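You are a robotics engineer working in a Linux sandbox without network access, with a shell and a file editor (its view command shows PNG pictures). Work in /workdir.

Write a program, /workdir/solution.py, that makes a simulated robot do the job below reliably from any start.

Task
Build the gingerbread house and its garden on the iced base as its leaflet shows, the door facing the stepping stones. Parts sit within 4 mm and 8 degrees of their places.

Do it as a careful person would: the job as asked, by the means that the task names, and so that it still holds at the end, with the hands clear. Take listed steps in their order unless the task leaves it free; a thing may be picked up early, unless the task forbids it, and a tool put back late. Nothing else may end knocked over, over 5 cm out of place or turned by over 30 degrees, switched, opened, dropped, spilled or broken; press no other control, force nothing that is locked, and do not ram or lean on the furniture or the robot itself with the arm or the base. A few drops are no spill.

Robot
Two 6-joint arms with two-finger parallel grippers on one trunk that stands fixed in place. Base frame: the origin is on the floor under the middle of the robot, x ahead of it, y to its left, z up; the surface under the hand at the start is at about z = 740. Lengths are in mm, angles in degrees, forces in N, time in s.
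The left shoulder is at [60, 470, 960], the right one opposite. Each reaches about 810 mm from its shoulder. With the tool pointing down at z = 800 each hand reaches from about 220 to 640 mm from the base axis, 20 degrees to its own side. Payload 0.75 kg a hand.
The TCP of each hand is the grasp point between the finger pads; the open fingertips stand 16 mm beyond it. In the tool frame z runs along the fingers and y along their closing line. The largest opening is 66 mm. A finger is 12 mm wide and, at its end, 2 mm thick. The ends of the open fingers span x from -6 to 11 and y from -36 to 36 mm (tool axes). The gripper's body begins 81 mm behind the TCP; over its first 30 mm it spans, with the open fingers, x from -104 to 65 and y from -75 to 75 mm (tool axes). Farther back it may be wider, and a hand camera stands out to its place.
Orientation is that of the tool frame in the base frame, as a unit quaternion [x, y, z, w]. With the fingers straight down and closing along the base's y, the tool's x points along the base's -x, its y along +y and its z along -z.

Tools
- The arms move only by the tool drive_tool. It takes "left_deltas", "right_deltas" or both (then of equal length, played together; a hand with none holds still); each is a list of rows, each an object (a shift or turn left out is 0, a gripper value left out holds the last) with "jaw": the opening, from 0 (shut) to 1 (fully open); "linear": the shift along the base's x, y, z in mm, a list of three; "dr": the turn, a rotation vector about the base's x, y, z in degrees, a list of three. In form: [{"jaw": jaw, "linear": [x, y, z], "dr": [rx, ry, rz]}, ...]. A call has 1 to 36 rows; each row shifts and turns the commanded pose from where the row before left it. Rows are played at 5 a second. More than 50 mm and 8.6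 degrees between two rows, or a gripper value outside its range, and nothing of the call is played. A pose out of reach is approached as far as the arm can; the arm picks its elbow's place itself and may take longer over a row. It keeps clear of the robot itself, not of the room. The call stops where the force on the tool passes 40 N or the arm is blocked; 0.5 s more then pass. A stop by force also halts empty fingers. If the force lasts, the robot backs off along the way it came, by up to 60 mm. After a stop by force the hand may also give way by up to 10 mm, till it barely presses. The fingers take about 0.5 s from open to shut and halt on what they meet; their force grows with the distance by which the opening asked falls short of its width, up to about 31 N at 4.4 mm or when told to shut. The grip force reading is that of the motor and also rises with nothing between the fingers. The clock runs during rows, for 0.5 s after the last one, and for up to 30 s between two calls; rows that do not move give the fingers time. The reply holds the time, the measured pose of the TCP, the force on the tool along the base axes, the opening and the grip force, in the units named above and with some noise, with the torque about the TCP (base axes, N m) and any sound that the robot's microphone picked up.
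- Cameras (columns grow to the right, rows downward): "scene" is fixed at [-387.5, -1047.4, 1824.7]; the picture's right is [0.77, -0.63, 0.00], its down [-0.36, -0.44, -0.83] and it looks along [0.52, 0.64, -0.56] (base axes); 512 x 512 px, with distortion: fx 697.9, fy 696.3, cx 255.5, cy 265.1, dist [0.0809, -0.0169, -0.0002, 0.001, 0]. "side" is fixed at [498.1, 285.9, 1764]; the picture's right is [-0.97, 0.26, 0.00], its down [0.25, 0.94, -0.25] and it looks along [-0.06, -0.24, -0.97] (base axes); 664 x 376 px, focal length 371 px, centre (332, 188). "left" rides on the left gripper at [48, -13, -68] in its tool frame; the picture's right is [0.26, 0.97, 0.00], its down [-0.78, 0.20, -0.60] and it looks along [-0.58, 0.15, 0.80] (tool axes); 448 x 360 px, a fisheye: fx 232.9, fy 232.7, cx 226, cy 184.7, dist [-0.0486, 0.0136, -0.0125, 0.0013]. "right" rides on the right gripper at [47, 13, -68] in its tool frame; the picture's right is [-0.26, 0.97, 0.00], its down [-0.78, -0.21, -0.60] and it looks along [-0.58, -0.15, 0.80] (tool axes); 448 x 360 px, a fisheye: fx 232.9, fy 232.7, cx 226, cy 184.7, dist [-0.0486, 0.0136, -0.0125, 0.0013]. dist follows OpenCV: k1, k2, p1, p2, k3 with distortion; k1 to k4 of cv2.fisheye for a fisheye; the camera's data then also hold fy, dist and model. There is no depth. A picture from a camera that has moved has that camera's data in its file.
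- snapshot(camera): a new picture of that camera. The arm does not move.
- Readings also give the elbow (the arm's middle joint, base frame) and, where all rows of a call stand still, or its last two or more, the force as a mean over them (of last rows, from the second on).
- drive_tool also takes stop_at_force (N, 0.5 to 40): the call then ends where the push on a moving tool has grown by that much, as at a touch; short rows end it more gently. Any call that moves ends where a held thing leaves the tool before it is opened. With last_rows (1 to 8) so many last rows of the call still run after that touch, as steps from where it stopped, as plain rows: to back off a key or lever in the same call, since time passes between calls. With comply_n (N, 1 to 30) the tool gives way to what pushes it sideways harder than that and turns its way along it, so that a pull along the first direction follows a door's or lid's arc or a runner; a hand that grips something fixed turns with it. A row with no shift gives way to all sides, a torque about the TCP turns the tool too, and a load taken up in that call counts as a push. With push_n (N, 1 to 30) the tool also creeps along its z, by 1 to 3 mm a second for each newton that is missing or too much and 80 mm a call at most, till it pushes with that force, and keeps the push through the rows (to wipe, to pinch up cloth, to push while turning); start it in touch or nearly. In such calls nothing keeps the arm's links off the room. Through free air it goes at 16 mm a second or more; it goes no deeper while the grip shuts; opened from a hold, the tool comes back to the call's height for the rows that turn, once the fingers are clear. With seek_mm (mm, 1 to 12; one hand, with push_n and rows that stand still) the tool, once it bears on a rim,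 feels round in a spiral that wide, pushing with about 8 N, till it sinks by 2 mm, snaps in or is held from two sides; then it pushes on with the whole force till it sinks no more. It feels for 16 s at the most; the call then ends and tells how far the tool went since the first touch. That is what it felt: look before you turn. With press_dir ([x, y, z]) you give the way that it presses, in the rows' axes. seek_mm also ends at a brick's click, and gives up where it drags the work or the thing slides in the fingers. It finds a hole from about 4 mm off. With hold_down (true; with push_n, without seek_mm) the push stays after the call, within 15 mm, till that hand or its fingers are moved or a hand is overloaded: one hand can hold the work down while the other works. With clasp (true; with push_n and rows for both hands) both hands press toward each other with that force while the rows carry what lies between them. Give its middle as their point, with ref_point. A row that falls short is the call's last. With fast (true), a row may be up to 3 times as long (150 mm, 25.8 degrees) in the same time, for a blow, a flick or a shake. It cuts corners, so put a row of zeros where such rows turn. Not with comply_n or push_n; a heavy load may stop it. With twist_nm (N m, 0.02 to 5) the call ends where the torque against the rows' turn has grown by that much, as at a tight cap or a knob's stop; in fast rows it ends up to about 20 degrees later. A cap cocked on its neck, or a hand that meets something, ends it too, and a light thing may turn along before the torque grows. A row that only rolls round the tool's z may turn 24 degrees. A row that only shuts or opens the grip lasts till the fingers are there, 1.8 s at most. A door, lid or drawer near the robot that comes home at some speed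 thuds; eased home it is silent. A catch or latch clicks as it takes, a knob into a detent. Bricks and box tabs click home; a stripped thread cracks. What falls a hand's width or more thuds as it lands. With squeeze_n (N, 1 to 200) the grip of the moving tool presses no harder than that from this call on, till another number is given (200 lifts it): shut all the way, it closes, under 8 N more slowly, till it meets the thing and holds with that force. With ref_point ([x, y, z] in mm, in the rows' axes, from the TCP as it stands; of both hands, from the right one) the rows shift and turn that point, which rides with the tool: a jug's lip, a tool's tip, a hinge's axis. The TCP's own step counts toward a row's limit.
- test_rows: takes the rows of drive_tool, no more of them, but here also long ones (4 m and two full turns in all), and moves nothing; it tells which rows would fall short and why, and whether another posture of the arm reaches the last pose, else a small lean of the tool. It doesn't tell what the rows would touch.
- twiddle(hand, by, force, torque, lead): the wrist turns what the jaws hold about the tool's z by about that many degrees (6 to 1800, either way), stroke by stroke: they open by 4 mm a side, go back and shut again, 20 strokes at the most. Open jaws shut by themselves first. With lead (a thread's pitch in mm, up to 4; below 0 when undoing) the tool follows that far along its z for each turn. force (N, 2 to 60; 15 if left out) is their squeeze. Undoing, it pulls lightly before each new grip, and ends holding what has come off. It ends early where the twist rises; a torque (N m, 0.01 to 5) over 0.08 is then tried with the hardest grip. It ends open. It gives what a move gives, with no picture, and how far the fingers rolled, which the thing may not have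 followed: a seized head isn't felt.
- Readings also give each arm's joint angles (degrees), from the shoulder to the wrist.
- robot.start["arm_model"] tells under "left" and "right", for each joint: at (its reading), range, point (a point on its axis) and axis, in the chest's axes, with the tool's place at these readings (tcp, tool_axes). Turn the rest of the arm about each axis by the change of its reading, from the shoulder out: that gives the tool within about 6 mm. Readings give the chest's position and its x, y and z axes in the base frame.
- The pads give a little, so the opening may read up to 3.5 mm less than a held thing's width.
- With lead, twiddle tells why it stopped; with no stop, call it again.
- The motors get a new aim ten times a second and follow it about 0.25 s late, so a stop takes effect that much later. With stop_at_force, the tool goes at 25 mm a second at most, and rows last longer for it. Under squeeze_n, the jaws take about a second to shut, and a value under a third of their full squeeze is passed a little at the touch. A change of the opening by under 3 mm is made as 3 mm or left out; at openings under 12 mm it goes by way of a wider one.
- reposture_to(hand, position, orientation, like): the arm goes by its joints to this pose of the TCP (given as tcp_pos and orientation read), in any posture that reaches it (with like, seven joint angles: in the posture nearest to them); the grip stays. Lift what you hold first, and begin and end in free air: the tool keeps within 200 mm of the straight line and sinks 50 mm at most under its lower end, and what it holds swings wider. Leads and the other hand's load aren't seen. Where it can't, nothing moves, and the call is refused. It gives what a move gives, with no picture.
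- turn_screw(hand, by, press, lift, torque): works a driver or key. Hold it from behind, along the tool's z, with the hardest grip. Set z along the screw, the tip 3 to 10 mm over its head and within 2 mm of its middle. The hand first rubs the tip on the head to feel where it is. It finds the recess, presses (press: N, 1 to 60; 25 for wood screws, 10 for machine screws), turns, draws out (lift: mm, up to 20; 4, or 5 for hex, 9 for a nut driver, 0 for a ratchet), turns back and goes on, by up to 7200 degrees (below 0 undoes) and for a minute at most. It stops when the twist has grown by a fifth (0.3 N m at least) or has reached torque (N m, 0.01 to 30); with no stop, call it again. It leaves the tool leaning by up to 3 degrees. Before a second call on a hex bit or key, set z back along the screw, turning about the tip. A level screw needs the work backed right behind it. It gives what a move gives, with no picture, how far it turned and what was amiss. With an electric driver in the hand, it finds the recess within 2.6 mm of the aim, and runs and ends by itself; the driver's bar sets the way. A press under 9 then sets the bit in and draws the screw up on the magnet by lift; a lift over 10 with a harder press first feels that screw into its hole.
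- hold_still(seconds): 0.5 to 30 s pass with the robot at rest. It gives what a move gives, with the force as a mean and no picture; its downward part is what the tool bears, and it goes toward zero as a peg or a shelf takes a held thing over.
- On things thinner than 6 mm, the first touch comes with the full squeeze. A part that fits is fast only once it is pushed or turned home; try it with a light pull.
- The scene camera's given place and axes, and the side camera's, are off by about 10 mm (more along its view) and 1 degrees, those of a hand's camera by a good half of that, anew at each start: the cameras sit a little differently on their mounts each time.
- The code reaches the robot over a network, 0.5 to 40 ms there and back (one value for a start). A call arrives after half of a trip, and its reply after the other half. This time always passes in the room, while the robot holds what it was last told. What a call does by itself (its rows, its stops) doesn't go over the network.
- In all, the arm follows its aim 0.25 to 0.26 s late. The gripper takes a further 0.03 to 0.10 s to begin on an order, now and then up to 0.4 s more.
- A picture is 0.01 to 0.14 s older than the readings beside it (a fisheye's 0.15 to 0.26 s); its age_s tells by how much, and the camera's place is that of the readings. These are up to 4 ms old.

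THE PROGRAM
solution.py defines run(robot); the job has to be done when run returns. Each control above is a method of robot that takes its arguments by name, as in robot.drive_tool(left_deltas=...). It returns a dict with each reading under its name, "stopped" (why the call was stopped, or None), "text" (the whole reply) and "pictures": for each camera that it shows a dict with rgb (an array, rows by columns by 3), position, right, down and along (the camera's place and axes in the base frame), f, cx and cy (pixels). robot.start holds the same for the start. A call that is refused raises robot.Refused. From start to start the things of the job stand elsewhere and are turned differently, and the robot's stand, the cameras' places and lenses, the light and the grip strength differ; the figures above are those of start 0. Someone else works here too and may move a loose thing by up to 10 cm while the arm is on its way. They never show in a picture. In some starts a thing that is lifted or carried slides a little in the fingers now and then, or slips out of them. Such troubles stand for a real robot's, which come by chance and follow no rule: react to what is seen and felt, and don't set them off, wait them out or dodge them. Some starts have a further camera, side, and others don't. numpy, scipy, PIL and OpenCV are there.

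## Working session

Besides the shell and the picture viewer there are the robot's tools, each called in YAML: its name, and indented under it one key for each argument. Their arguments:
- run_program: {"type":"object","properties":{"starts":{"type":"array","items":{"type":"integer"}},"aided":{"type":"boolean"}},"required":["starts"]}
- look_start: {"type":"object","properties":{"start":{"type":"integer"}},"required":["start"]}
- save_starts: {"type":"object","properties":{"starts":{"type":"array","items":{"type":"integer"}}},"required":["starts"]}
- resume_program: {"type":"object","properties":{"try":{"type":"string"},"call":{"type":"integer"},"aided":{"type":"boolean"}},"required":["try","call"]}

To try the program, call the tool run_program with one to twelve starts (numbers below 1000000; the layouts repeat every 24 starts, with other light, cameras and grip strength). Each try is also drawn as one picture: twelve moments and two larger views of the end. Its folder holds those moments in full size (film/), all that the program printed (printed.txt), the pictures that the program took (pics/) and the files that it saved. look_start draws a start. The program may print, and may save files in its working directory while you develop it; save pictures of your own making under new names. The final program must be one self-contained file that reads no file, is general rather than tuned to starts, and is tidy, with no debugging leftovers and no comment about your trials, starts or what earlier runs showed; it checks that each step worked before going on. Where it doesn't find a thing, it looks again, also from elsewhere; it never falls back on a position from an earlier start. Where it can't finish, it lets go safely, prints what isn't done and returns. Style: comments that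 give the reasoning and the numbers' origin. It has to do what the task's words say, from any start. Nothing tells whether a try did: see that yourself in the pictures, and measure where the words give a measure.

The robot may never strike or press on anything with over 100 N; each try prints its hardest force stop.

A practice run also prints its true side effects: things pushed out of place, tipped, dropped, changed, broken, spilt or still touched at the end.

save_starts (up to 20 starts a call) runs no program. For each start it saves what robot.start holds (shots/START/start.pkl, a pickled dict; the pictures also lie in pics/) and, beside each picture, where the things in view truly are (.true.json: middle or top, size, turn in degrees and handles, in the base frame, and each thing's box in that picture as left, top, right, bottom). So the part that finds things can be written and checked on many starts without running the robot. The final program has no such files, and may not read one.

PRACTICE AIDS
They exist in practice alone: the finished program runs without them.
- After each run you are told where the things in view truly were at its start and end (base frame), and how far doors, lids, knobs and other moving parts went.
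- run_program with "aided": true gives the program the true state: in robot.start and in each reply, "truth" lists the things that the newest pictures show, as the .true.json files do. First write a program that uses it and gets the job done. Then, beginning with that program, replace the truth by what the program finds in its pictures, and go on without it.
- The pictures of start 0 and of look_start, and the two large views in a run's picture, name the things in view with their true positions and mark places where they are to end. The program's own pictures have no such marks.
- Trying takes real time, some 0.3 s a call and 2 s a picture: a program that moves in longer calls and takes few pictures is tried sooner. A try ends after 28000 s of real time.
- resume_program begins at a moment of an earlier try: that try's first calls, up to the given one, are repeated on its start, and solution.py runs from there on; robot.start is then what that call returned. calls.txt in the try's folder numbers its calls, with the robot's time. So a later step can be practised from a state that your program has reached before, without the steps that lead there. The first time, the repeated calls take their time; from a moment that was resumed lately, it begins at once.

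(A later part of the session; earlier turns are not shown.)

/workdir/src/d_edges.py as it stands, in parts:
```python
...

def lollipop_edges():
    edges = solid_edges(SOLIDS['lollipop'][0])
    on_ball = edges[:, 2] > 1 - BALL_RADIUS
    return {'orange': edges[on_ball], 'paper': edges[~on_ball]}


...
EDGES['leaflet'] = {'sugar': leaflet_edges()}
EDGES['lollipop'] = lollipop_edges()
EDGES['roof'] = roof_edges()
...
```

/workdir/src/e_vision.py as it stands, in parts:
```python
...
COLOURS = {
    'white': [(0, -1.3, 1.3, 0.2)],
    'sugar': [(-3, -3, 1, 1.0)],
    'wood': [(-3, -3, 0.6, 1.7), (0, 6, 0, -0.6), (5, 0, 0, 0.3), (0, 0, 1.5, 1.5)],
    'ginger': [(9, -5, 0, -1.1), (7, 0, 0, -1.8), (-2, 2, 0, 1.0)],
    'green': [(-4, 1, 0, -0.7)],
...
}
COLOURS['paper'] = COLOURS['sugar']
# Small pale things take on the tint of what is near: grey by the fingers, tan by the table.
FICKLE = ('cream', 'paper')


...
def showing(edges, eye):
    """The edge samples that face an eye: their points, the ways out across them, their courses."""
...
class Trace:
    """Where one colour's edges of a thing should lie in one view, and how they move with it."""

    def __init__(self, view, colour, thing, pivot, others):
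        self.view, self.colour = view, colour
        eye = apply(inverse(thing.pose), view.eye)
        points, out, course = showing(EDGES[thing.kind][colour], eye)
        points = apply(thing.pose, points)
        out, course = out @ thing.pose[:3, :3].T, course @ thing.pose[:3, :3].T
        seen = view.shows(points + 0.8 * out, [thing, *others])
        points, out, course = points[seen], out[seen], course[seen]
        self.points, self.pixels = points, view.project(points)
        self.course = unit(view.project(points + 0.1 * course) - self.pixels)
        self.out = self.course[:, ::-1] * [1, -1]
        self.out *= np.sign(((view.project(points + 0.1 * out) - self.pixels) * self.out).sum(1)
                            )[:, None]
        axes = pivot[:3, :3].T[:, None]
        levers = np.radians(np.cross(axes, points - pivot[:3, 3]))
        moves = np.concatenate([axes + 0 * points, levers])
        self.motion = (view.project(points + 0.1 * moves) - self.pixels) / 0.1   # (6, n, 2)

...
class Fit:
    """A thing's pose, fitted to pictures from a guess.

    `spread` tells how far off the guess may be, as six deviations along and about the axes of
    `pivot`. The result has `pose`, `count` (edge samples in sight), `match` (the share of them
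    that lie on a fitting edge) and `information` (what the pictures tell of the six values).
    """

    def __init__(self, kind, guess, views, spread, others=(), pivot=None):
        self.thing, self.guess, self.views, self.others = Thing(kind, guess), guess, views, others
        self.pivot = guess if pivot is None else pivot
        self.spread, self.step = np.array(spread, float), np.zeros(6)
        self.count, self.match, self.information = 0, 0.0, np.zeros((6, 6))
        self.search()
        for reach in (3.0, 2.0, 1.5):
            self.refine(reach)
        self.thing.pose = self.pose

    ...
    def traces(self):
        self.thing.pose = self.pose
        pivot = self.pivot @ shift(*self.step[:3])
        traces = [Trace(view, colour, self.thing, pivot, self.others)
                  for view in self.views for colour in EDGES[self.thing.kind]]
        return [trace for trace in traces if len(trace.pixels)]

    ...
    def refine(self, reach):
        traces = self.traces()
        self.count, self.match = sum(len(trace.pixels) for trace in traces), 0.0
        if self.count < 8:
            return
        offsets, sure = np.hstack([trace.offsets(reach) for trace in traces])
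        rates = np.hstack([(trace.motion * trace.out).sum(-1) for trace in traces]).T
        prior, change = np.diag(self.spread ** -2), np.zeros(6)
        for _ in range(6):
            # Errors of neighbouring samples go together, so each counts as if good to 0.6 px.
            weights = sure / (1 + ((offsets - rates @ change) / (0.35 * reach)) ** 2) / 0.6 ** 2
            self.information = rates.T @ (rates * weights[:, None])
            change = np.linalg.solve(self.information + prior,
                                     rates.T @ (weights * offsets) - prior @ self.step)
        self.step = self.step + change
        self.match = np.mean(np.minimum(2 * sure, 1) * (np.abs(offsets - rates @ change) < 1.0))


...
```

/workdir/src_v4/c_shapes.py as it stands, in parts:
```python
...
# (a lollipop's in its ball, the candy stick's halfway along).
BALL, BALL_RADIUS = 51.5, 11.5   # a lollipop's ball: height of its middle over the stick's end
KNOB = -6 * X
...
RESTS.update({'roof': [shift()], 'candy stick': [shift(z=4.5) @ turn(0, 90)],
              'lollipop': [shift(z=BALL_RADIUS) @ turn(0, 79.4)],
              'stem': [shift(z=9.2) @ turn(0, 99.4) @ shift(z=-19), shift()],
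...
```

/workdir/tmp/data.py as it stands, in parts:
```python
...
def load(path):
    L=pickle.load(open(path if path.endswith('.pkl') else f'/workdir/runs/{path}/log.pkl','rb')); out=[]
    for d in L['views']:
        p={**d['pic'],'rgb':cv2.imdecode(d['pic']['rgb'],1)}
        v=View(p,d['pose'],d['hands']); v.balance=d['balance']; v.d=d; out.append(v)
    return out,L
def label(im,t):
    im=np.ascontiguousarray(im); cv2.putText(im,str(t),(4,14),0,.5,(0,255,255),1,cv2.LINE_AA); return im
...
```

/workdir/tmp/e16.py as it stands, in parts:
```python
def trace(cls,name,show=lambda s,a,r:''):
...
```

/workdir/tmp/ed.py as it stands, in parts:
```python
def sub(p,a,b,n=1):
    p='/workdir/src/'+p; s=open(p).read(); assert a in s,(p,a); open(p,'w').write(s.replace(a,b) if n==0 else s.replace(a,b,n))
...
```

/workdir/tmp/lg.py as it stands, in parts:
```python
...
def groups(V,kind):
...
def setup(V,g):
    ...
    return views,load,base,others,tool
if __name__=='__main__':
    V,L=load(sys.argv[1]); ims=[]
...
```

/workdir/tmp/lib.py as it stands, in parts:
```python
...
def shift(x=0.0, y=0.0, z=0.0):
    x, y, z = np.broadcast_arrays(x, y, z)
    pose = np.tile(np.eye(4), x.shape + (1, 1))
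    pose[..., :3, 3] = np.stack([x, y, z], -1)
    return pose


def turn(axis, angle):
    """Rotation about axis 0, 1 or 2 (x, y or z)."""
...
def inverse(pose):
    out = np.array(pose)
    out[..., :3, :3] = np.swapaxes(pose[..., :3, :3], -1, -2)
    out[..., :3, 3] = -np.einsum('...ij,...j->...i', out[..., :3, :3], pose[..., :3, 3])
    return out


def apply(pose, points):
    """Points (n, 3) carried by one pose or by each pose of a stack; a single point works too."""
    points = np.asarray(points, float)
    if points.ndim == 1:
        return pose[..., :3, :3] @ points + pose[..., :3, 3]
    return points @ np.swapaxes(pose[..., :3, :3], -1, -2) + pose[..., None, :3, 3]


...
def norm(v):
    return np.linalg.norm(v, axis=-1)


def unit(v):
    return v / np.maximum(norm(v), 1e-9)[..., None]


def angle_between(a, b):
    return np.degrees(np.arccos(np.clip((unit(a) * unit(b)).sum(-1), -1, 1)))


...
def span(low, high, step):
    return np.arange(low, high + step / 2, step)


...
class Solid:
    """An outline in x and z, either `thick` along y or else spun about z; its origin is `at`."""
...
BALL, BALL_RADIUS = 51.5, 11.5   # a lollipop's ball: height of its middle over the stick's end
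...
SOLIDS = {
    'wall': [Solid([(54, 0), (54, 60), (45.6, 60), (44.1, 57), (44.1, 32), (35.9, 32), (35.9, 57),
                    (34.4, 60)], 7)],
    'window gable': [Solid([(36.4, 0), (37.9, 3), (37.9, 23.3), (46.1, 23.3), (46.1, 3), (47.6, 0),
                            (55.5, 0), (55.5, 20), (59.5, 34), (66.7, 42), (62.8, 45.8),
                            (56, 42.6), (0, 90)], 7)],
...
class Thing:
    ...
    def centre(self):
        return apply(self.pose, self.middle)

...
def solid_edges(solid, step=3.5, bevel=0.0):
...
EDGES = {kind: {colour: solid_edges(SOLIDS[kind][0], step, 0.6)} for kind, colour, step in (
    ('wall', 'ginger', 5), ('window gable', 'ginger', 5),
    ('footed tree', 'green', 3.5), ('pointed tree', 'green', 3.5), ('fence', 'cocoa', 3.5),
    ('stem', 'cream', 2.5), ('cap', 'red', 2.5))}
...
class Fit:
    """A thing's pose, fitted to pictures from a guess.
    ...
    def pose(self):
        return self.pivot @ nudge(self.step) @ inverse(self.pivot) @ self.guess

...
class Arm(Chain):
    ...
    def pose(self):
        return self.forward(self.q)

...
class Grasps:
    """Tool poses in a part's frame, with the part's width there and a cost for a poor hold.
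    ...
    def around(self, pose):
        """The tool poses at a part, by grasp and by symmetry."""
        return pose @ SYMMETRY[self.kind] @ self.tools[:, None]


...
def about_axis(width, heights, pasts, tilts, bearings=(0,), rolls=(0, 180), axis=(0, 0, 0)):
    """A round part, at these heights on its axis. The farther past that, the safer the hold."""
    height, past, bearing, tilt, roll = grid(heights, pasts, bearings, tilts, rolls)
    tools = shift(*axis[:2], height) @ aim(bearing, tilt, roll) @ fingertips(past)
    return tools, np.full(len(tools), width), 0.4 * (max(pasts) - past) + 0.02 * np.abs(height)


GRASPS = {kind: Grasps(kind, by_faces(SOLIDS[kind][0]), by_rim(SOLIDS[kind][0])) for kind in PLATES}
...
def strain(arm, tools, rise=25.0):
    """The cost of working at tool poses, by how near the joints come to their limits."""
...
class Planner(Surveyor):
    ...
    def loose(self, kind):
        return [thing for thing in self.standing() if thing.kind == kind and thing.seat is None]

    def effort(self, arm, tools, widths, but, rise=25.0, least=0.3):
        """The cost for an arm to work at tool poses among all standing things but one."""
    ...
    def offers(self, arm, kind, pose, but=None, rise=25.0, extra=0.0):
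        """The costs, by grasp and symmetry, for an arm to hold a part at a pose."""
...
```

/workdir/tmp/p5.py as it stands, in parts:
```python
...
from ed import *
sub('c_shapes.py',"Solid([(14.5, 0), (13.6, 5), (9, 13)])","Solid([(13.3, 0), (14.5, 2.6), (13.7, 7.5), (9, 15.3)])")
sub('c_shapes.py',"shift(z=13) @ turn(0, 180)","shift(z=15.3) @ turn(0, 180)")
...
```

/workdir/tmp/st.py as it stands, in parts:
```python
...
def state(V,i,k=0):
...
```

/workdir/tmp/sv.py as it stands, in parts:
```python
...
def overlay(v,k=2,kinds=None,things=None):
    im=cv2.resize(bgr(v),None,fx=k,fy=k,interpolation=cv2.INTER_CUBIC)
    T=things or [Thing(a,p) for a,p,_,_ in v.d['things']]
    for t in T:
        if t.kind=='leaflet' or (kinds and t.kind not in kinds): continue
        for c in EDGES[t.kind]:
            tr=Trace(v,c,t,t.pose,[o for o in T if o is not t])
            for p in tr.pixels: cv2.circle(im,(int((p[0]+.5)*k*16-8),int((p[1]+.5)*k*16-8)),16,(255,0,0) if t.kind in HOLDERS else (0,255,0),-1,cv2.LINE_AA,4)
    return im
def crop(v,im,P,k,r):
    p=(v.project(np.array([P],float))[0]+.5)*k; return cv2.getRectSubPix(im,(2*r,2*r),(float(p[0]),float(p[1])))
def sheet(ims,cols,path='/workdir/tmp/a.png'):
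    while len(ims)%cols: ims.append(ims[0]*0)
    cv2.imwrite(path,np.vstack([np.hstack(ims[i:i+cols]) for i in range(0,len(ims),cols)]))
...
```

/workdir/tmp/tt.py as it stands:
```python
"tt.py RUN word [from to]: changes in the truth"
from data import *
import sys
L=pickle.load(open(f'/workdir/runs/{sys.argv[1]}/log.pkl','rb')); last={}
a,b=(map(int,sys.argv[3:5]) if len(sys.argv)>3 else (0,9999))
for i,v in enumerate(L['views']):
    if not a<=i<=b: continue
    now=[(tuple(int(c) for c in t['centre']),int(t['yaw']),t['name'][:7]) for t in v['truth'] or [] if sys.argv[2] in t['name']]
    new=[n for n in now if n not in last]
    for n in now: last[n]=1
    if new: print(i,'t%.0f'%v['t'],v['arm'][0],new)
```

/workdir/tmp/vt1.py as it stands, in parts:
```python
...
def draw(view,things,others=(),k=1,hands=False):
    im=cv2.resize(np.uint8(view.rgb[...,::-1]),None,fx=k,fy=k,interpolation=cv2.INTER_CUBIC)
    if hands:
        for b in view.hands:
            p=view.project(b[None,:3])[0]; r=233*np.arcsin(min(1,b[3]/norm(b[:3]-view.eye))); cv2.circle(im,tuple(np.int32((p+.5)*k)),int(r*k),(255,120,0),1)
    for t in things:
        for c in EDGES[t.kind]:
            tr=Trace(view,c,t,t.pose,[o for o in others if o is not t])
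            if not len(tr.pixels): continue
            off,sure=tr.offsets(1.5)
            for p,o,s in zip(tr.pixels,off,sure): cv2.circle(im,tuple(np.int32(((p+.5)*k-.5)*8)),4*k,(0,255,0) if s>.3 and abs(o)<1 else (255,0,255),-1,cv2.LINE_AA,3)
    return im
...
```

View /workdir/tmp/a.png

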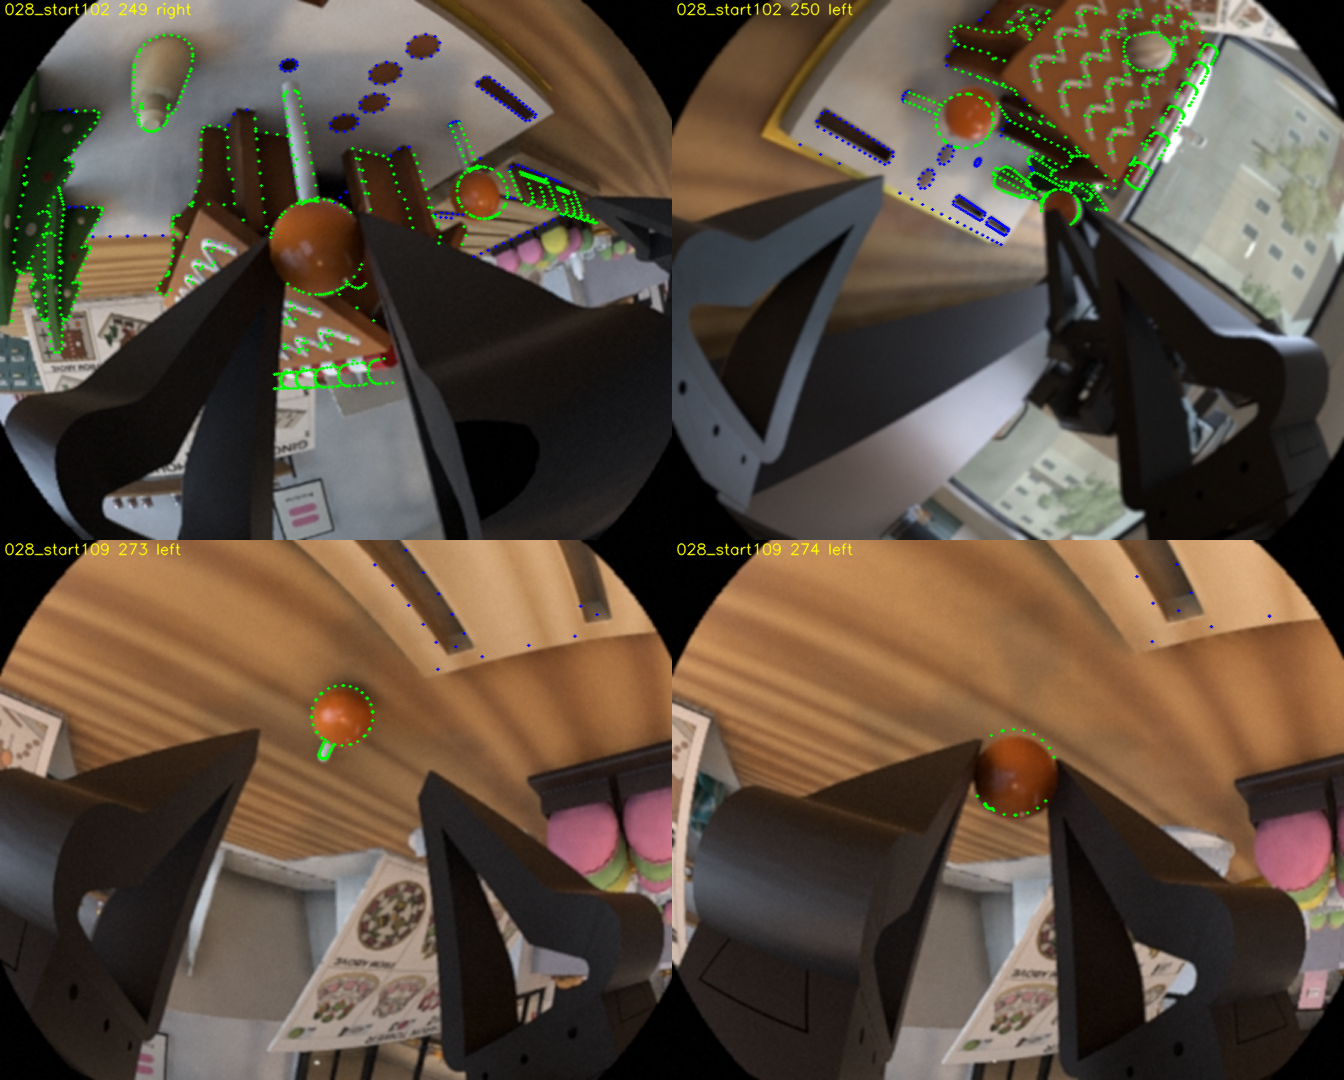

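```bash
cd /workdir/tmp; cat > lg3.py <<'E'
from lg import *
import lib
lib.SOLIDS['ball']=[Solid([(BALL_RADIUS*np.sin(a),-BALL_RADIUS*np.cos(a)) for a in np.linspace(0,np.pi,17)])]
lib.EDGES['ball']={'orange':solid_edges(lib.SOLIDS['ball'][0],2.0)}
for r,a,b in [x.split(':') for x in sys.argv[1:]]:
    V,L=load('028_start'+r); print(r)
    for g in groups(V,'lollipop'):
        if len(g)<2 or not int(a)<=g[0]<=int(b): continue
        before=[V[i].pose.copy() for i in g]
        views,ld,base,others,tool=setup(V,g); R=[]; txt=''
        for v,p0 in zip(views,before):
            f=Fit('ball',shift(*ld.pose[:3,3]),[v],[3,3,3,.01,.01,.01],others); c=f.pose[:3,3]; R.append((v.eye,unit(c-v.eye),norm(c-v.eye)))
            txt+=' | m%.2f n%d d%.0f corr %s'%(f.match,f.count,R[-1][2],(apply(v.pose@inverse(p0),c)-c).round(1))
        (e1,d1,r1),(e2,d2,r2)=R; t=np.linalg.lstsq(np.c_[d1,-d2],e2-e1,rcond=None)[0]
        print(g,'angle %.0f miss %.1f depth-size %.1f'%(angle_between(d1,d2),norm(e1+t[0]*d1-e2-t[1]*d2),t[0]-r1),txt)
E
python3 lg3.py 102:236:262 106:227:252 109:468:476
```

```text
102
[236, 237] angle 105 miss 0.1 depth-size -2.5  | m0.72 n28 d99 corr [-1.1 -0.   0.2] | m0.80 n32 d151 corr [-0.1  0.6  0.7]
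[238, 239] angle 99 miss 0.3 depth-size -2.7  | m0.44 n27 d99 corr [-0.9 -0.9  0.3] | m0.84 n31 d164 corr [-0.1 -0.1  0.8]
[240, 241] angle 96 miss 0.0 depth-size -1.9  | m0.21 n29 d98 corr [-0.4 -1.   0.9] | m0.81 n28 d171 corr [ 0.2 -0.2  1. ]
[249, 250] angle 107 miss 1.5 depth-size -4.6  | m0.70 n38 d87 corr [-0.1 -0.2  0.3] | m0.25 n37 d210 corr [-0.8 -0.2  0.5]
[251, 252] angle 105 miss 2.8 depth-size -4.3  | m0.59 n38 d87 corr [ 0.3 -0.1  0.9] | m0.36 n36 d212 corr [-0.4 -0.3  0.4]
[253, 254] angle 106 miss 2.4 depth-size -4.9  | m0.66 n38 d87 corr [ 0.3 -0.1  0.1] | m0.32 n40 d209 corr [-0.4 -0.2  0.4]
[255, 256] angle 105 miss 2.6 depth-size -4.6  | m0.53 n38 d86 corr [ 0.2 -0.1  0.4] | m0.32 n36 d211 corr [-0.4 -0.3  0.3]
[257, 258] angle 107 miss 2.3 depth-size -5.0  | m0.69 n38 d87 corr [0.2 0.  0.3] | m0.45 n40 d209 corr [-0.3 -0.2  0.2]
[259, 260] angle 105 miss 2.5 depth-size -3.7  | m0.47 n38 d86 corr [ 0.2 -0.2  0.4] | m0.43 n35 d213 corr [-0.4 -0.2  0.4]
[261, 262] angle 107 miss 2.3 depth-size -4.9  | m0.58 n38 d87 corr [ 0.2 -0.2  0.1] | m0.43 n40 d209 corr [-0.2 -0.   0.4]
106
[227, 228] angle 93 miss 0.2 depth-size -5.6  | m0.63 n28 d101 corr [-0.5 -0.  -1.1] | m0.74 n23 d188 corr [-1.8 -1.8 -0.2]
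[229, 230] angle 92 miss 0.2 depth-size -3.4  | m0.35 n36 d98 corr [ 0.9  1.5 -1.1] | m0.90 n21 d206 corr [-0.7 -0.3 -0.1]
[231, 232] angle 90 miss 0.9 depth-size -6.6  | m0.32 n29 d102 corr [ 0.7  1.7 -0.8] | m0.78 n23 d216 corr [-0.4 -0.1 -0.1]
[245, 246] angle 71 miss 0.1 depth-size -2.3  | m0.51 n31 d100 corr [-0.7 -0.9 -0.7] | m0.93 n16 d251 corr [-0.4  0.5 -0.2]
[247, 248] angle 69 miss 4.5 depth-size -1.7  | m0.13 n32 d99 corr [-0.   0.  -0.1] | m0.70 n17 d262 corr [0.4 1.3 0. ]
[249, 250] angle 69 miss 4.3 depth-size -0.4  | m0.21 n34 d98 corr [-0.2  0.3 -0.5] | m0.85 n16 d250 corr [ 0.4  1.  -0.3]
[251, 252] angle 70 miss 0.3 depth-size -2.5  | m0.45 n27 d99 corr [-0.1  0.  -0.4] | m0.75 n16 d263 corr [ 0.3  1.1 -0.1]
109
[468, 469] angle 68 miss 0.4 depth-size -1.4  | m0.19 n35 d95 corr [-0.9  1.2  0. ] | m0.82 n26 d210 corr [1.  2.  0.7]
[470, 471] angle 66 miss 0.5 depth-size -1.0  | m0.15 n36 d94 corr [-1.5 -0.6  0.3] | m0.42 n30 d215 corr [0.1 0.2 0.7]
[472, 473] angle 65 miss 4.8 depth-size 0.5  | m0.07 n41 d93 corr [-1.2 -0.6  0.1] | m0.56 n30 d210 corr [0.3 0.1 0.6]
[474, 475] angle 65 miss 1.0 depth-size 0.2  | m0.12 n35 d93 corr [-1.1 -0.8  0.2] | m0.35 n31 d216 corr [0.3 0.2 0.6]
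[476, 477] angle 65 miss 3.2 depth-size 1.3  | m0.04 n39 d93 corr [-0.6 -0.6  0.3] | m0.42 n30 d211 corr [0.7 0.2 0.6]
```

```bash
cd /workdir/tmp; cat > lg4.py <<'E'
from lg import *
import lib
lib.SOLIDS['ball']=[Solid([(BALL_RADIUS*np.sin(a),-BALL_RADIUS*np.cos(a)) for a in np.linspace(0,np.pi,17)])]
lib.EDGES['ball']={'orange':solid_edges(lib.SOLIDS['ball'][0],2.0)}
F0=lib.FICKLE
for r,a,b in [x.split(':') for x in sys.argv[1:]]:
    V,L=load('028_start'+r); print(r)
    for g in groups(V,'lollipop'):
        if len(g)<2 or not int(a)<=g[0]<=int(b): continue
        views,ld,base,others,tool=setup(V,g); txt=''
        for lib.FICKLE in (F0,F0+('orange',)):
            R=[]; m=[]
            for v in views:
                f=Fit('ball',shift(*ld.pose[:3,3]),[v],[2.5,2.5,2.5,.01,.01,.01],others); c=f.pose[:3,3]; R.append((v.eye,unit(c-v.eye),norm(c-v.eye))); m.append(f.match)
            (e1,d1,r1),(e2,d2,r2)=R; t=np.linalg.lstsq(np.c_[d1,-d2],e2-e1,rcond=None)[0]
            txt+=' | m%.2f %.2f miss %.1f bias %.1f d %.1f'%(*m,norm(e1+t[0]*d1-e2-t[1]*d2),t[0]-r1,r1)
        print(g,txt)
E
python3 lg4.py 102:236:255 106:227:252 109:468:476 105:0:330 103:0:290
```

```text
102
[236, 237]  | m0.72 0.80 miss 0.1 bias -2.5 d 98.9 | m0.91 0.88 miss 0.2 bias -2.6 d 98.9
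[238, 239]  | m0.43 0.84 miss 0.3 bias -2.5 d 98.8 | m0.93 0.90 miss 0.2 bias -2.6 d 98.9
[240, 241]  | m0.25 0.77 miss 0.1 bias -2.0 d 98.5 | m0.93 0.40 miss 3.8 bias -4.7 d 98.9
[249, 250]  | m0.68 0.47 miss 2.1 bias -4.7 d 86.7 | m0.78 0.83 miss 1.5 bias 0.3 d 81.7
[251, 252]  | m0.61 0.37 miss 2.8 bias -4.3 d 86.7 | m0.67 0.76 miss 0.4 bias -2.1 d 83.8
[253, 254]  | m0.67 0.35 miss 2.4 bias -5.0 d 86.7 | m0.92 0.73 miss 1.4 bias 0.3 d 81.4
[255, 256]  | m0.57 0.31 miss 2.6 bias -4.3 d 86.0 | m0.83 0.92 miss 1.2 bias 0.2 d 81.7
106
[227, 228]  | m0.61 0.78 miss 0.2 bias -5.4 d 100.6 | m0.79 0.83 miss 0.2 bias -2.1 d 97.3
[229, 230]  | m0.35 0.90 miss 0.2 bias -3.3 d 98.2 | m0.77 1.00 miss 0.1 bias -1.9 d 96.9
[231, 232]  | m0.30 0.78 miss 0.8 bias -5.9 d 100.9 | m0.73 1.00 miss 0.0 bias -1.3 d 96.4
[245, 246]  | m0.51 0.93 miss 0.1 bias -2.4 d 99.9 | m0.94 1.00 miss 0.1 bias -2.6 d 100.2
[247, 248]  | m0.41 0.70 miss 0.0 bias -2.2 d 99.2 | m0.96 0.85 miss 0.4 bias -2.5 d 99.1
[249, 250]  | m0.21 0.85 miss 4.4 bias -0.7 d 98.3 | m0.70 0.94 miss 0.5 bias -2.0 d 99.0
[251, 252]  | m0.45 0.72 miss 0.3 bias -2.5 d 98.8 | m0.85 0.98 miss 0.3 bias -2.8 d 99.2
109
[468, 469]  | m0.26 0.82 miss 0.2 bias -1.7 d 94.8 | m0.80 0.92 miss 1.0 bias -2.3 d 95.9
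[470, 471]  | m0.15 0.42 miss 0.3 bias -0.4 d 93.3 | m0.66 0.90 miss 1.0 bias -2.3 d 95.7
[472, 473]  | m0.08 0.56 miss 4.7 bias 0.6 d 93.4 | m0.76 0.87 miss 1.1 bias -2.6 d 96.0
[474, 475]  | m0.09 0.35 miss 0.9 bias 1.1 d 92.6 | m0.65 0.93 miss 1.0 bias -1.6 d 95.0
[476, 477]  | m0.11 0.42 miss 0.9 bias 1.0 d 92.6 | m0.75 0.77 miss 1.1 bias -1.7 d 95.2
105
[239, 240]  | m0.68 0.77 miss 0.7 bias -4.9 d 93.1 | m0.69 0.86 miss 0.8 bias -4.7 d 92.9
[246, 247]  | m0.32 0.76 miss 0.7 bias -1.4 d 89.4 | m0.62 0.86 miss 0.5 bias -2.5 d 90.5
[248, 249]  | m0.43 0.86 miss 0.1 bias -1.9 d 90.0 | m0.81 0.86 miss 0.3 bias -1.6 d 89.7
[250, 251]  | m0.32 0.83 miss 0.4 bias -2.9 d 90.8 | m0.70 0.91 miss 0.6 bias -2.2 d 90.0
[252, 253]  | m0.47 0.86 miss 0.2 bias -3.9 d 91.8 | m0.77 0.86 miss 0.3 bias -1.7 d 89.6
[254, 255]  | m0.22 0.82 miss 0.8 bias -2.9 d 90.7 | m0.63 0.82 miss 0.7 bias -2.2 d 89.9
[256, 257]  | m0.43 0.86 miss 0.0 bias -3.2 d 91.1 | m0.77 0.86 miss 0.3 bias -1.5 d 89.4
[258, 259]  | m0.31 0.88 miss 0.5 bias -3.9 d 91.7 | m0.61 0.91 miss 0.7 bias -1.9 d 89.6
[260, 261]  | m0.35 0.90 miss 0.0 bias -3.8 d 91.4 | m0.70 0.95 miss 0.3 bias -1.9 d 89.5
[262, 263]  | m0.37 0.87 miss 0.5 bias -3.0 d 90.7 | m0.64 0.86 miss 0.5 bias -2.3 d 89.9
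[264, 265]  | m0.54 0.90 miss 0.2 bias -3.2 d 91.0 | m0.74 0.91 miss 0.2 bias -1.9 d 89.6
[266, 267]  | m0.29 0.80 miss 0.8 bias -2.5 d 90.2 | m0.65 0.86 miss 0.7 bias -2.6 d 90.3
[268, 269]  | m0.44 0.86 miss 0.1 bias -4.1 d 91.9 | m0.87 0.86 miss 0.3 bias -1.6 d 89.4
[270, 271]  | m0.36 0.85 miss 0.7 bias -2.5 d 90.1 | m0.59 0.86 miss 0.7 bias -2.5 d 90.1
[272, 273]  | m0.42 0.90 miss 0.3 bias -3.1 d 90.8 | m0.84 0.90 miss 0.3 bias -2.1 d 89.8
[274, 275]  | m0.28 0.80 miss 0.3 bias -3.5 d 91.2 | m0.75 1.00 miss 0.2 bias -1.6 d 89.2
[276, 277]  | m0.21 0.86 miss 0.7 bias -2.5 d 89.8 | m0.90 0.95 miss 0.4 bias -1.2 d 88.7
[278, 279]  | m0.35 0.85 miss 0.0 bias -2.6 d 90.0 | m0.84 0.95 miss 0.2 bias -0.7 d 88.2
[280, 281]  | m0.28 0.86 miss 0.3 bias -2.0 d 89.1 | m0.78 0.95 miss 0.3 bias -2.1 d 89.2
[282, 283]  | m0.30 0.90 miss 0.7 bias -2.0 d 89.2 | m0.73 1.00 miss 0.8 bias -3.1 d 90.2
[284, 285]  | m0.45 0.81 miss 0.4 bias -3.0 d 89.8 | m0.70 0.86 miss 0.4 bias -3.0 d 89.8
[286, 287]  | m0.40 0.83 miss 0.2 bias -2.3 d 89.4 | m0.71 1.00 miss 0.3 bias -2.1 d 89.2
[288, 289]  | m0.10 0.91 miss 0.4 bias -2.6 d 88.9 | m0.70 1.00 miss 0.8 bias -1.5 d 88.6
[290, 291]  | m0.41 0.82 miss 0.2 bias -2.4 d 89.4 | m0.81 0.95 miss 0.2 bias -1.5 d 88.6
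[292, 293]  | m0.35 0.85 miss 0.3 bias -2.5 d 89.8 | m0.82 0.95 miss 0.3 bias -2.0 d 89.4
[324, 325]  | m0.82 0.88 miss 0.0 bias -3.8 d 90.1 | m0.94 1.00 miss 0.1 bias -3.5 d 89.8
[326, 327]  | m0.78 0.93 miss 0.1 bias -2.7 d 88.9 | m0.94 0.91 miss 0.0 bias -2.4 d 88.6
[328, 329]  | m0.68 0.97 miss 0.1 bias -3.9 d 89.9 | m0.94 1.00 miss 0.2 bias -3.0 d 89.1
[330, 331]  | m0.67 0.83 miss 0.0 bias -2.0 d 88.2 | m0.94 0.83 miss 0.1 bias -2.4 d 88.6
103
[241, 242]  | m0.46 0.89 miss 0.9 bias -3.1 d 86.7 | m0.70 0.92 miss 0.7 bias -2.5 d 86.1
[248, 249]  | m0.83 0.51 miss 0.3 bias -3.3 d 82.9 | m0.85 0.83 miss 0.3 bias -3.3 d 82.9
[250, 251]  | m0.75 0.63 miss 0.5 bias -1.4 d 82.3 | m0.93 0.77 miss 0.4 bias -3.0 d 82.3
[252, 253]  | m0.66 0.45 miss 0.8 bias -1.1 d 82.2 | m0.93 0.65 miss 0.1 bias -2.9 d 82.4
[263, 264]  | m0.61 0.80 miss 0.3 bias -0.0 d 81.1 | m0.83 0.92 miss 0.3 bias -0.1 d 81.2
[265, 266]  | m0.58 0.70 miss 0.7 bias -1.0 d 82.2 | m0.72 0.86 miss 0.5 bias -1.0 d 82.1
[267, 268]  | m0.73 0.64 miss 0.4 bias -1.4 d 82.6 | m0.74 0.90 miss 0.4 bias -1.4 d 82.6
[269, 270]  | m0.57 0.82 miss 0.6 bias -0.2 d 81.1 | m0.77 0.95 miss 0.5 bias -0.2 d 81.2
[276, 277]  | m0.70 0.77 miss 0.1 bias -1.6 d 81.3 | m0.83 0.96 miss 0.1 bias -1.6 d 81.2
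[278, 279]  | m0.78 0.68 miss 0.1 bias -2.4 d 82.2 | m0.95 1.00 miss 0.2 bias -2.3 d 82.0
[280, 281]  | m0.78 0.83 miss 0.0 bias -1.9 d 81.3 | m1.00 1.00 miss 0.0 bias -2.1 d 81.5
[282, 283]  | m0.77 0.78 miss 0.2 bias -1.5 d 81.0 | m0.81 0.92 miss 0.1 bias -1.9 d 81.4
[284, 285]  | m0.76 0.84 miss 0.3 bias -1.2 d 80.3 | m0.90 0.96 miss 0.2 bias -1.5 d 80.6
[286, 287]  | m0.89 0.69 miss 0.2 bias -2.0 d 81.5 | m1.00 0.79 miss 0.1 bias -2.1 d 81.6
[288, 289]  | m0.83 0.79 miss 0.2 bias -2.1 d 81.4 | m0.94 0.96 miss 0.1 bias -1.9 d 81.3
[290, 291]  | m0.84 0.61 miss 0.3 bias -2.2 d 81.6 | m1.00 0.83 miss 0.3 bias -2.4 d 81.7
```

```bash
cd /workdir; python3 - <<'E'
import sys; sys.path.insert(0,'tmp')
from ed import *
sub('c_shapes.py',"BALL, BALL_RADIUS = 51.5, 11.5 ","BALL, BALL_RADIUS = 52.0, 11.25 ")
sub('c_shapes.py',"turn(0, 79.4)","turn(0, 79.8)")
sub('e_vision.py',"""COLOURS['paper'] = COLOURS['sugar']
# Small pale things take on the tint of what is near: grey by the fingers, tan by the table.
FICKLE = ('cream', 'paper')
""","""COLOURS.update(paper=COLOURS['sugar'], glaze=COLOURS['orange'])
# Small pale or glossy things take on the tint of what is near: grey by the fingers, tan by the
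# table. Any change of colour counts as their edge.
FICKLE = ('cream', 'paper', 'glaze')
""")
sub('e_vision.py',"""    def __init__(self, view, colour, thing, pivot, others):
        self.view, self.colour = view, colour
        eye = apply(inverse(thing.pose), view.eye)
        points, out, course = showing(EDGES[thing.kind][colour], eye)
""","""    def __init__(self, view, colour, edges, thing, pivot, others):
        self.view, self.colour = view, colour
        points, out, course = showing(edges, apply(inverse(thing.pose), view.eye))
""")
sub('e_vision.py',"""    that lie on a fitting edge) and `information` (what the pictures tell of the six values).
    \"\"\"

    def __init__(self, kind, guess, views, spread, others=(), pivot=None):
""","""    that lie on a fitting edge), `weakest` (that share in the colour that does worst) and
    `information` (what the pictures tell of the six values).
    \"\"\"

    def __init__(self, kind, guess, views, spread, others=(), pivot=None, edges=None):
""")
sub('e_vision.py',"""        self.pivot = guess if pivot is None else pivot
""","""        self.pivot, self.edges = guess if pivot is None else pivot, edges or EDGES[kind]
""")
sub('e_vision.py',"self.count, self.match, self.information = 0, 0.0, np.zeros((6, 6))","self.information = np.zeros((6, 6))")
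sub('e_vision.py',"""        traces = [Trace(view, colour, self.thing, pivot, self.others)
                  for view in self.views for colour in EDGES[self.thing.kind]]""","""        traces = [Trace(view, colour, edges, self.thing, pivot, self.others)
                  for view in self.views for colour, edges in self.edges.items()]""")
sub('e_vision.py',"""        self.count, self.match = sum(len(trace.pixels) for trace in traces), 0.0
""","""        colours = np.array([trace.colour for trace in traces for _ in trace.pixels])
        self.count, self.match, self.weakest = len(colours), 0.0, 0.0
""")
sub('e_vision.py',"""        self.match = np.mean(np.minimum(2 * sure, 1) * (np.abs(offsets - rates @ change) < 1.0))
""","""        hits = np.minimum(2 * sure, 1) * (np.abs(offsets - rates @ change) < 1.0)
        self.match = hits.mean()
        self.weakest = min(hits[colours == colour].sum() / max((colours == colour).sum(), 20)
                           for colour in self.edges)
""")
sub('d_edges.py',"""def lollipop_edges():
    edges = solid_edges(SOLIDS['lollipop'][0])
    on_ball = edges[:, 2] > 1 - BALL_RADIUS
    return {'orange': edges[on_ball], 'paper': edges[~on_ball]}
""","""def lollipop_edges(colour):
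    edges = solid_edges(SOLIDS['lollipop'][0])
    return {colour: edges[edges[:, 2] > 1 - BALL_RADIUS], 'paper': edges[edges[:, 2] < -BALL_RADIUS - 1]}
""")
sub('d_edges.py',"EDGES['lollipop'] = lollipop_edges()","EDGES['lollipop'], HELD_LOLLIPOP = lollipop_edges('orange'), lollipop_edges('glaze')")
E
python3 build.py; cd tmp
sed -i 's/tr=Trace(v,c,t,/tr=Trace(v,c,EDGES[t.kind][c],t,/' sv.py; sed -i 's/tr=Trace(view,c,t,/tr=Trace(view,c,EDGES[t.kind][c],t,/' vt1.py
cat > lg5.py <<'E'
from lg import *
def gauge(ld,views,others,tool):
    pivot=tool.copy(); pivot[:3,3]=ld.pose[:3,3]; fits=[]
    for r in (3,8,18):
        f=Fit('lollipop',ld.pose,views,[1.5,1,1.5,r,r,r],others,pivot,HELD_LOLLIPOP)
        if r>3:
            p2=pivot.copy(); p2[:3,3]=f.pose[:3,3]; f=Fit('lollipop',f.pose,views,[1,1,1,3,3,3],others,p2,HELD_LOLLIPOP)
        fits.append(f)
    return fits
if __name__=='__main__':
  ims=[]
  for r,a,b in [x.split(':') for x in sys.argv[1:]]:
    V,L=load('028_start'+r); print(r)
    for g in groups(V,'lollipop'):
        if not int(a)<=g[0]<=int(b): continue
        views,ld,base,others,tool=setup(V,g); own=min(views,key=lambda v:norm(v.eye-ld.centre)); txt=''
        for vs in (views,[own]):
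            fits=gauge(ld,vs,others,tool); f=max(fits,key=lambda f:f.weakest-.05*fits.index(f))
            txt+=' | %s tip %s lean %.0f'%(' '.join('%.2f'%x.weakest for x in fits),apply(inverse(base.pose)@f.pose,-BALL*Z).round(1),angle_between(f.pose[:3,2],Z))
            if vs is views:
                for v in views: ims.append(label(crop(v,draw(v,[f.thing],others,3),apply(f.pose,-30*Z),3,140),v.d['arm']+str(V.index(v))))
        print(g[0],txt)
  sheet(ims[:20],5)
E
python3 lg5.py 105:244:262 103:246:254 102:249:259
```

```text
105
244  | 0.83 0.82 0.82 tip [ 143.3 -199.7   23.7] lean 80 | 0.83 0.82 0.82 tip [ 143.3 -199.7   23.7] lean 80
245  | 0.87 0.87 0.75 tip [-85.1 -51.6 115.8] lean 2 | 0.87 0.87 0.75 tip [-85.1 -51.6 115.8] lean 2
246  | 0.57 0.56 0.61 tip [-87.7 -50.2  31.6] lean 4 | 0.68 0.73 0.69 tip [-86.  -51.9  31.6] lean 1
248  | 0.71 0.67 0.67 tip [-85.  -51.   17.2] lean 3 | 0.84 0.84 0.76 tip [-82.4 -53.2  17. ] lean 1
250  | 0.75 0.71 0.73 tip [-87.4 -49.1  27.1] lean 6 | 0.80 0.79 0.85 tip [-84.1 -52.3  26.8] lean 1
252  | 0.77 0.76 0.76 tip [-85.  -51.1  17.1] lean 3 | 0.79 0.70 0.40 tip [-82.2 -53.7  16.8] lean 2
254  | 0.59 0.60 0.60 tip [-87.7 -48.6  29. ] lean 7 | 0.81 0.81 0.85 tip [-83.2 -54.2  28.6] lean 1
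256  | 0.79 0.79 0.77 tip [-85.4 -51.3  17. ] lean 2 | 0.79 0.76 0.72 tip [-82.8 -53.8  17.2] lean 3
258  | 0.60 0.62 0.61 tip [-87.6 -49.   28. ] lean 6 | 0.78 0.80 0.77 tip [-83.6 -53.8  27.9] lean 2
260  | 0.77 0.79 0.73 tip [-85.6 -51.7  16.5] lean 3 | 0.87 0.67 0.69 tip [-82.  -56.2  17.1] lean 4
262  | 0.50 0.52 0.71 tip [-78.1 -61.8  30.4] lean 12 | 0.82 0.75 0.82 tip [-84.2 -55.2  29.3] lean 3
103
246  | 0.05 0.00 0.00 tip [ -45.9 -177.9   24.9] lean 81 | 0.05 0.00 0.00 tip [ -45.9 -177.9   24.9] lean 81
247  | 0.05 0.05 0.00 tip [-84.1 -54.6 116.7] lean 1 | 0.05 0.05 0.00 tip [-84.1 -54.6 116.7] lean 1
248  | 0.72 0.73 0.76 tip [-86.  -52.   31.7] lean 1 | 0.05 0.05 0.00 tip [-87.  -53.3  31.1] lean 0
250  | 0.50 0.50 0.50 tip [-83.2 -53.3  14. ] lean 2 | 0.00 0.00 0.05 tip [-85.  -54.2  13.9] lean 0
252  | 0.30 0.20 0.30 tip [-80.8 -51.6   4.3] lean 2 | 0.05 0.05 0.05 tip [-84.2 -52.4   3.4] lean 1
102
249  | 0.45 0.62 0.58 tip [  5.5 -55.9  32.5] lean 5 | 0.66 0.52 0.50 tip [  3.8 -52.7  32. ] lean 1
251  | 0.46 0.38 0.41 tip [  1.2 -49.6  18.5] lean 2 | 0.68 0.49 0.51 tip [  3.1 -53.   18.4] lean 2
253  | 0.58 0.39 0.50 tip [  4.6 -55.1  28.1] lean 4 | 0.68 0.87 0.87 tip [  9.  -62.2  29.1] lean 11
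255  | 0.61 0.50 0.45 tip [  4.4 -56.6  18.6] lean 6 | 0.63 0.63 0.47 tip [  2.3 -53.   18.4] lean 1
257  | 0.47 0.65 0.39 tip [  5.  -55.9  31.9] lean 6 | 0.77 0.45 0.53 tip [  2.7 -51.8  31.6] lean 2
259  | 0.68 0.68 0.69 tip [  6.4 -56.8  18.6] lean 6 | 0.70 0.70 0.53 tip [  4.6 -53.8  18.4] lean 1
```

View /workdir/tmp/a.png

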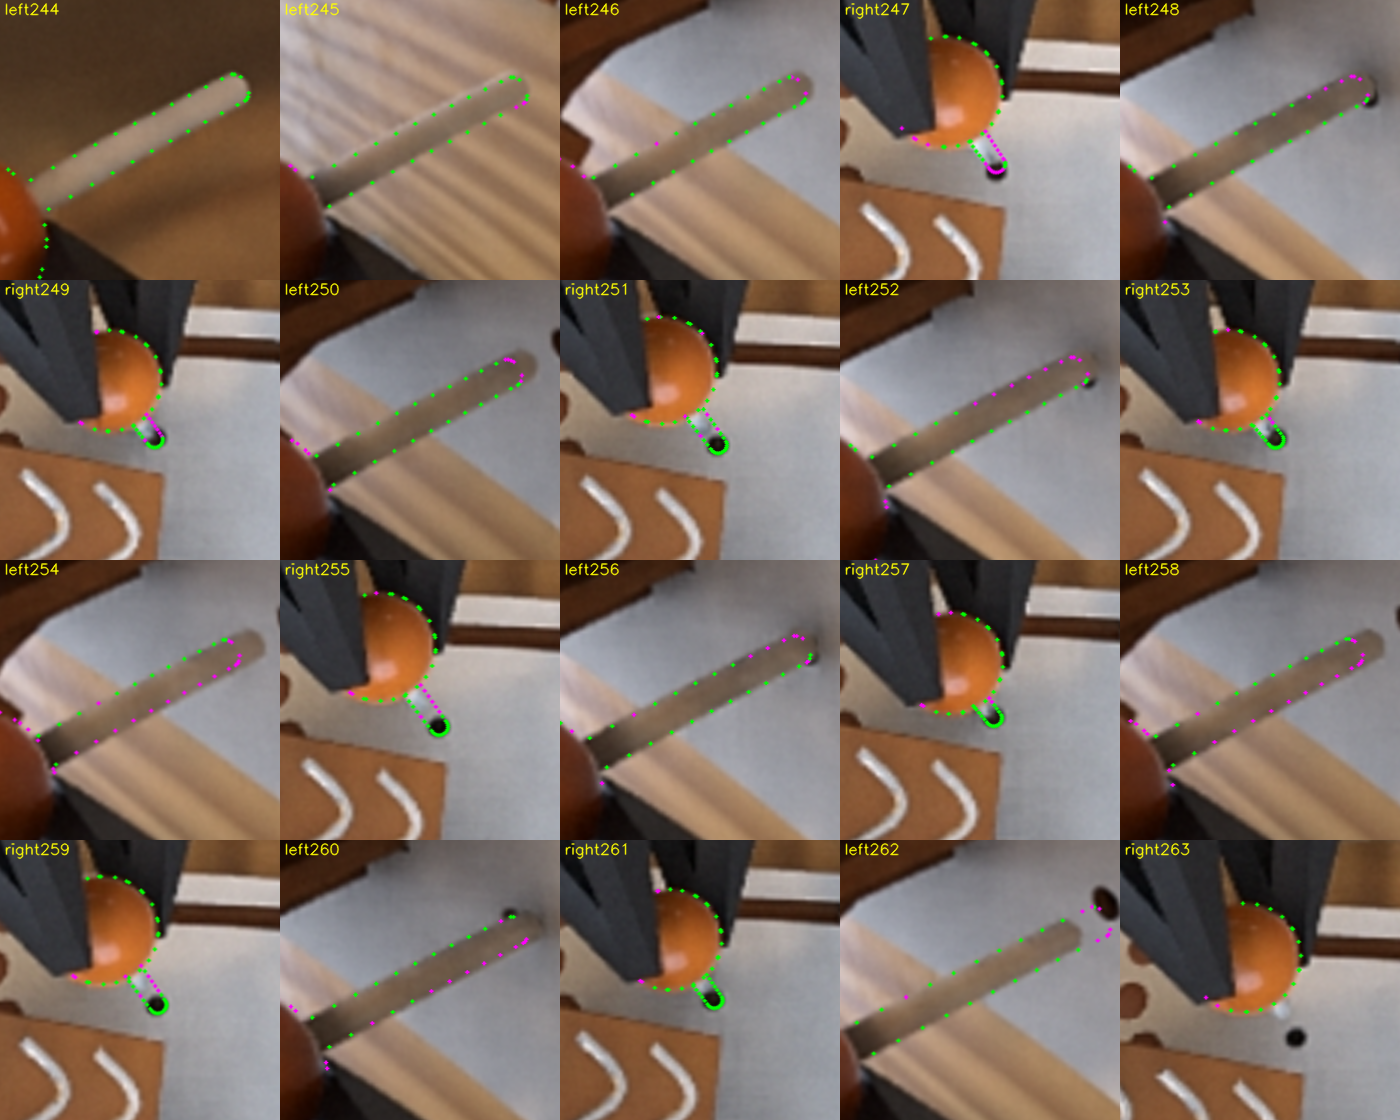

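```bash
cd /workdir/tmp; grep -i "lollipop" ../runs/028_start100/note.txt | sed -E 's/ +/ /g' | cut -c1-130 | head -12; python3 tt.py 028_start100 lolli | head -12; cat > t2.py <<'E'
from st import *
V,L=load('028_start100'); b=state(V,len(V)-1)
for t in b.loose('lollipop'):
    print(t.pose[:3,3],t.pose[:3,2],[norm((t.pose[:3,3]-a.shoulder)[:2]).round() for a in b.arms])
    for arm in b.arms:
        tools=GRASPS['lollipop'].around(t.pose); print(arm.name,np.isfinite(strain(arm,tools)).sum(),np.isfinite(b.offers(arm,'lollipop',t.pose,t)).sum())
        g=Grasps('lollipop',about_axis(23.0,[0],[4],span(0,155,5),[0],span(0,345,15))); tools=g.around(t.pose); c=b.effort(arm,tools,g.widths[:,None],t); print(len(g.tools),np.isfinite(strain(arm,tools)).sum(),np.isfinite(c).sum(),c.min())
print([(t.kind,t.centre.round()) for t in b.things if t.seat is None])
E
python3 t2.py
```

```text
[ 285 162 26] confirm lollipop [321. -2. 745.] 0.87 True m0.90 n63 [ 0.3 0. -1.9 1. 2. 0.6] 1
[ 305 170 27] confirm lollipop [ 677. -105. 741.] 0.86 True m0.89 n85 [ 1.1 -0.5 -0.5 0.5 -0.1 -0.6] 1
[ 331 190 30] prepare missing [] ['base [502. 41. 747.]', 'leaflet [839. 40. 875.]', 'rack [534. 316. 745.]', 'block [ 350. -220. 
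[ 339 197 31] inspect lollipop [320. 0. 745.]m0.89 n66 [-1. 2.5 0.7 -2.1 0.3 -0.3]
[ 353 216 33] pick True lollipop [318. 2. 769.] left tilt 5 gap 20.3 slack 22
[1340 1272 221] inspect lollipop [363. 244. 746.]m0.88 n68 [ 2.4 -0.7 -2. -1.1 1.7 0.8]
[1356 1296 223] pick True lollipop [362. 245. 770.] left tilt 16 gap 20.0 slack 26
[1390 1333 226] inspect lollipop [520. 172. 745.]m0.84 n153 [ 9.8 2.9 -2.9 -1.1 -1.2 -2.7]
[1403 1352 228] pick True lollipop [520. 172. 768.] left tilt 16 gap 20.8 slack 30
[1434 1382 231] inspect lollipop [515. 171. 746.]m0.80 n130 [ 5.3 1.9 -2.3 -0.3 -0.7 -1.3]
[1446 1399 233] pick True lollipop [516. 169. 768.] left tilt 16 gap 20.3 slack 29
[1475 1427 236] inspect lollipop [515. 170. 745.]m0.81 n152 [ 4.7 1.5 -3.3 -1.6 -1.3 -2.4]
0 t15 l [((324, -1, 747), 147, 'lollipo'), ((680, -104, 747), -105, 'lollipo')]
32 t216 l [((323, 0, 770), 148, 'lollipo')]
33 t220 l [((364, 241, 774), -176, 'lollipo')]
34 t236 l [((365, 244, 747), -177, 'lollipo')]
222 t1296 l [((365, 244, 773), -177, 'lollipo')]
223 t1314 l [((513, 168, 776), -89, 'lollipo')]
224 t1328 l [((523, 172, 747), -90, 'lollipo')]
227 t1352 l [((523, 173, 770), -90, 'lollipo')]
228 t1362 l [((512, 171, 772), -87, 'lollipo')]
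229 t1377 l [((518, 172, 747), -88, 'lollipo')]
232 t1399 l [((519, 170, 771), -88, 'lollipo')]
233 t1408 l [((511, 169, 775), -88, 'lollipo')]
[659.49 -99.23 744.67] [-0.93  0.31  0.18] [np.float64(827.0), np.float64(705.0)]
left 0 0
590 0 0 inf
right 430 0
590 430 0 inf
[('base', array([334.,  44., 747.])), ('leaflet', array([839.,  40., 875.])), ('rack', array([534., 316., 745.])), ('fence', array([423., 234., 763.])), ('fence', array([413., 299., 763.])), ('fence', array([404., 363., 763.])), ('block', array([ 350., -220.,  747.])), ('lollipop', array([ 678., -106.,  741.])), ('cap', array([ 297., -268.,  765.]))]
```

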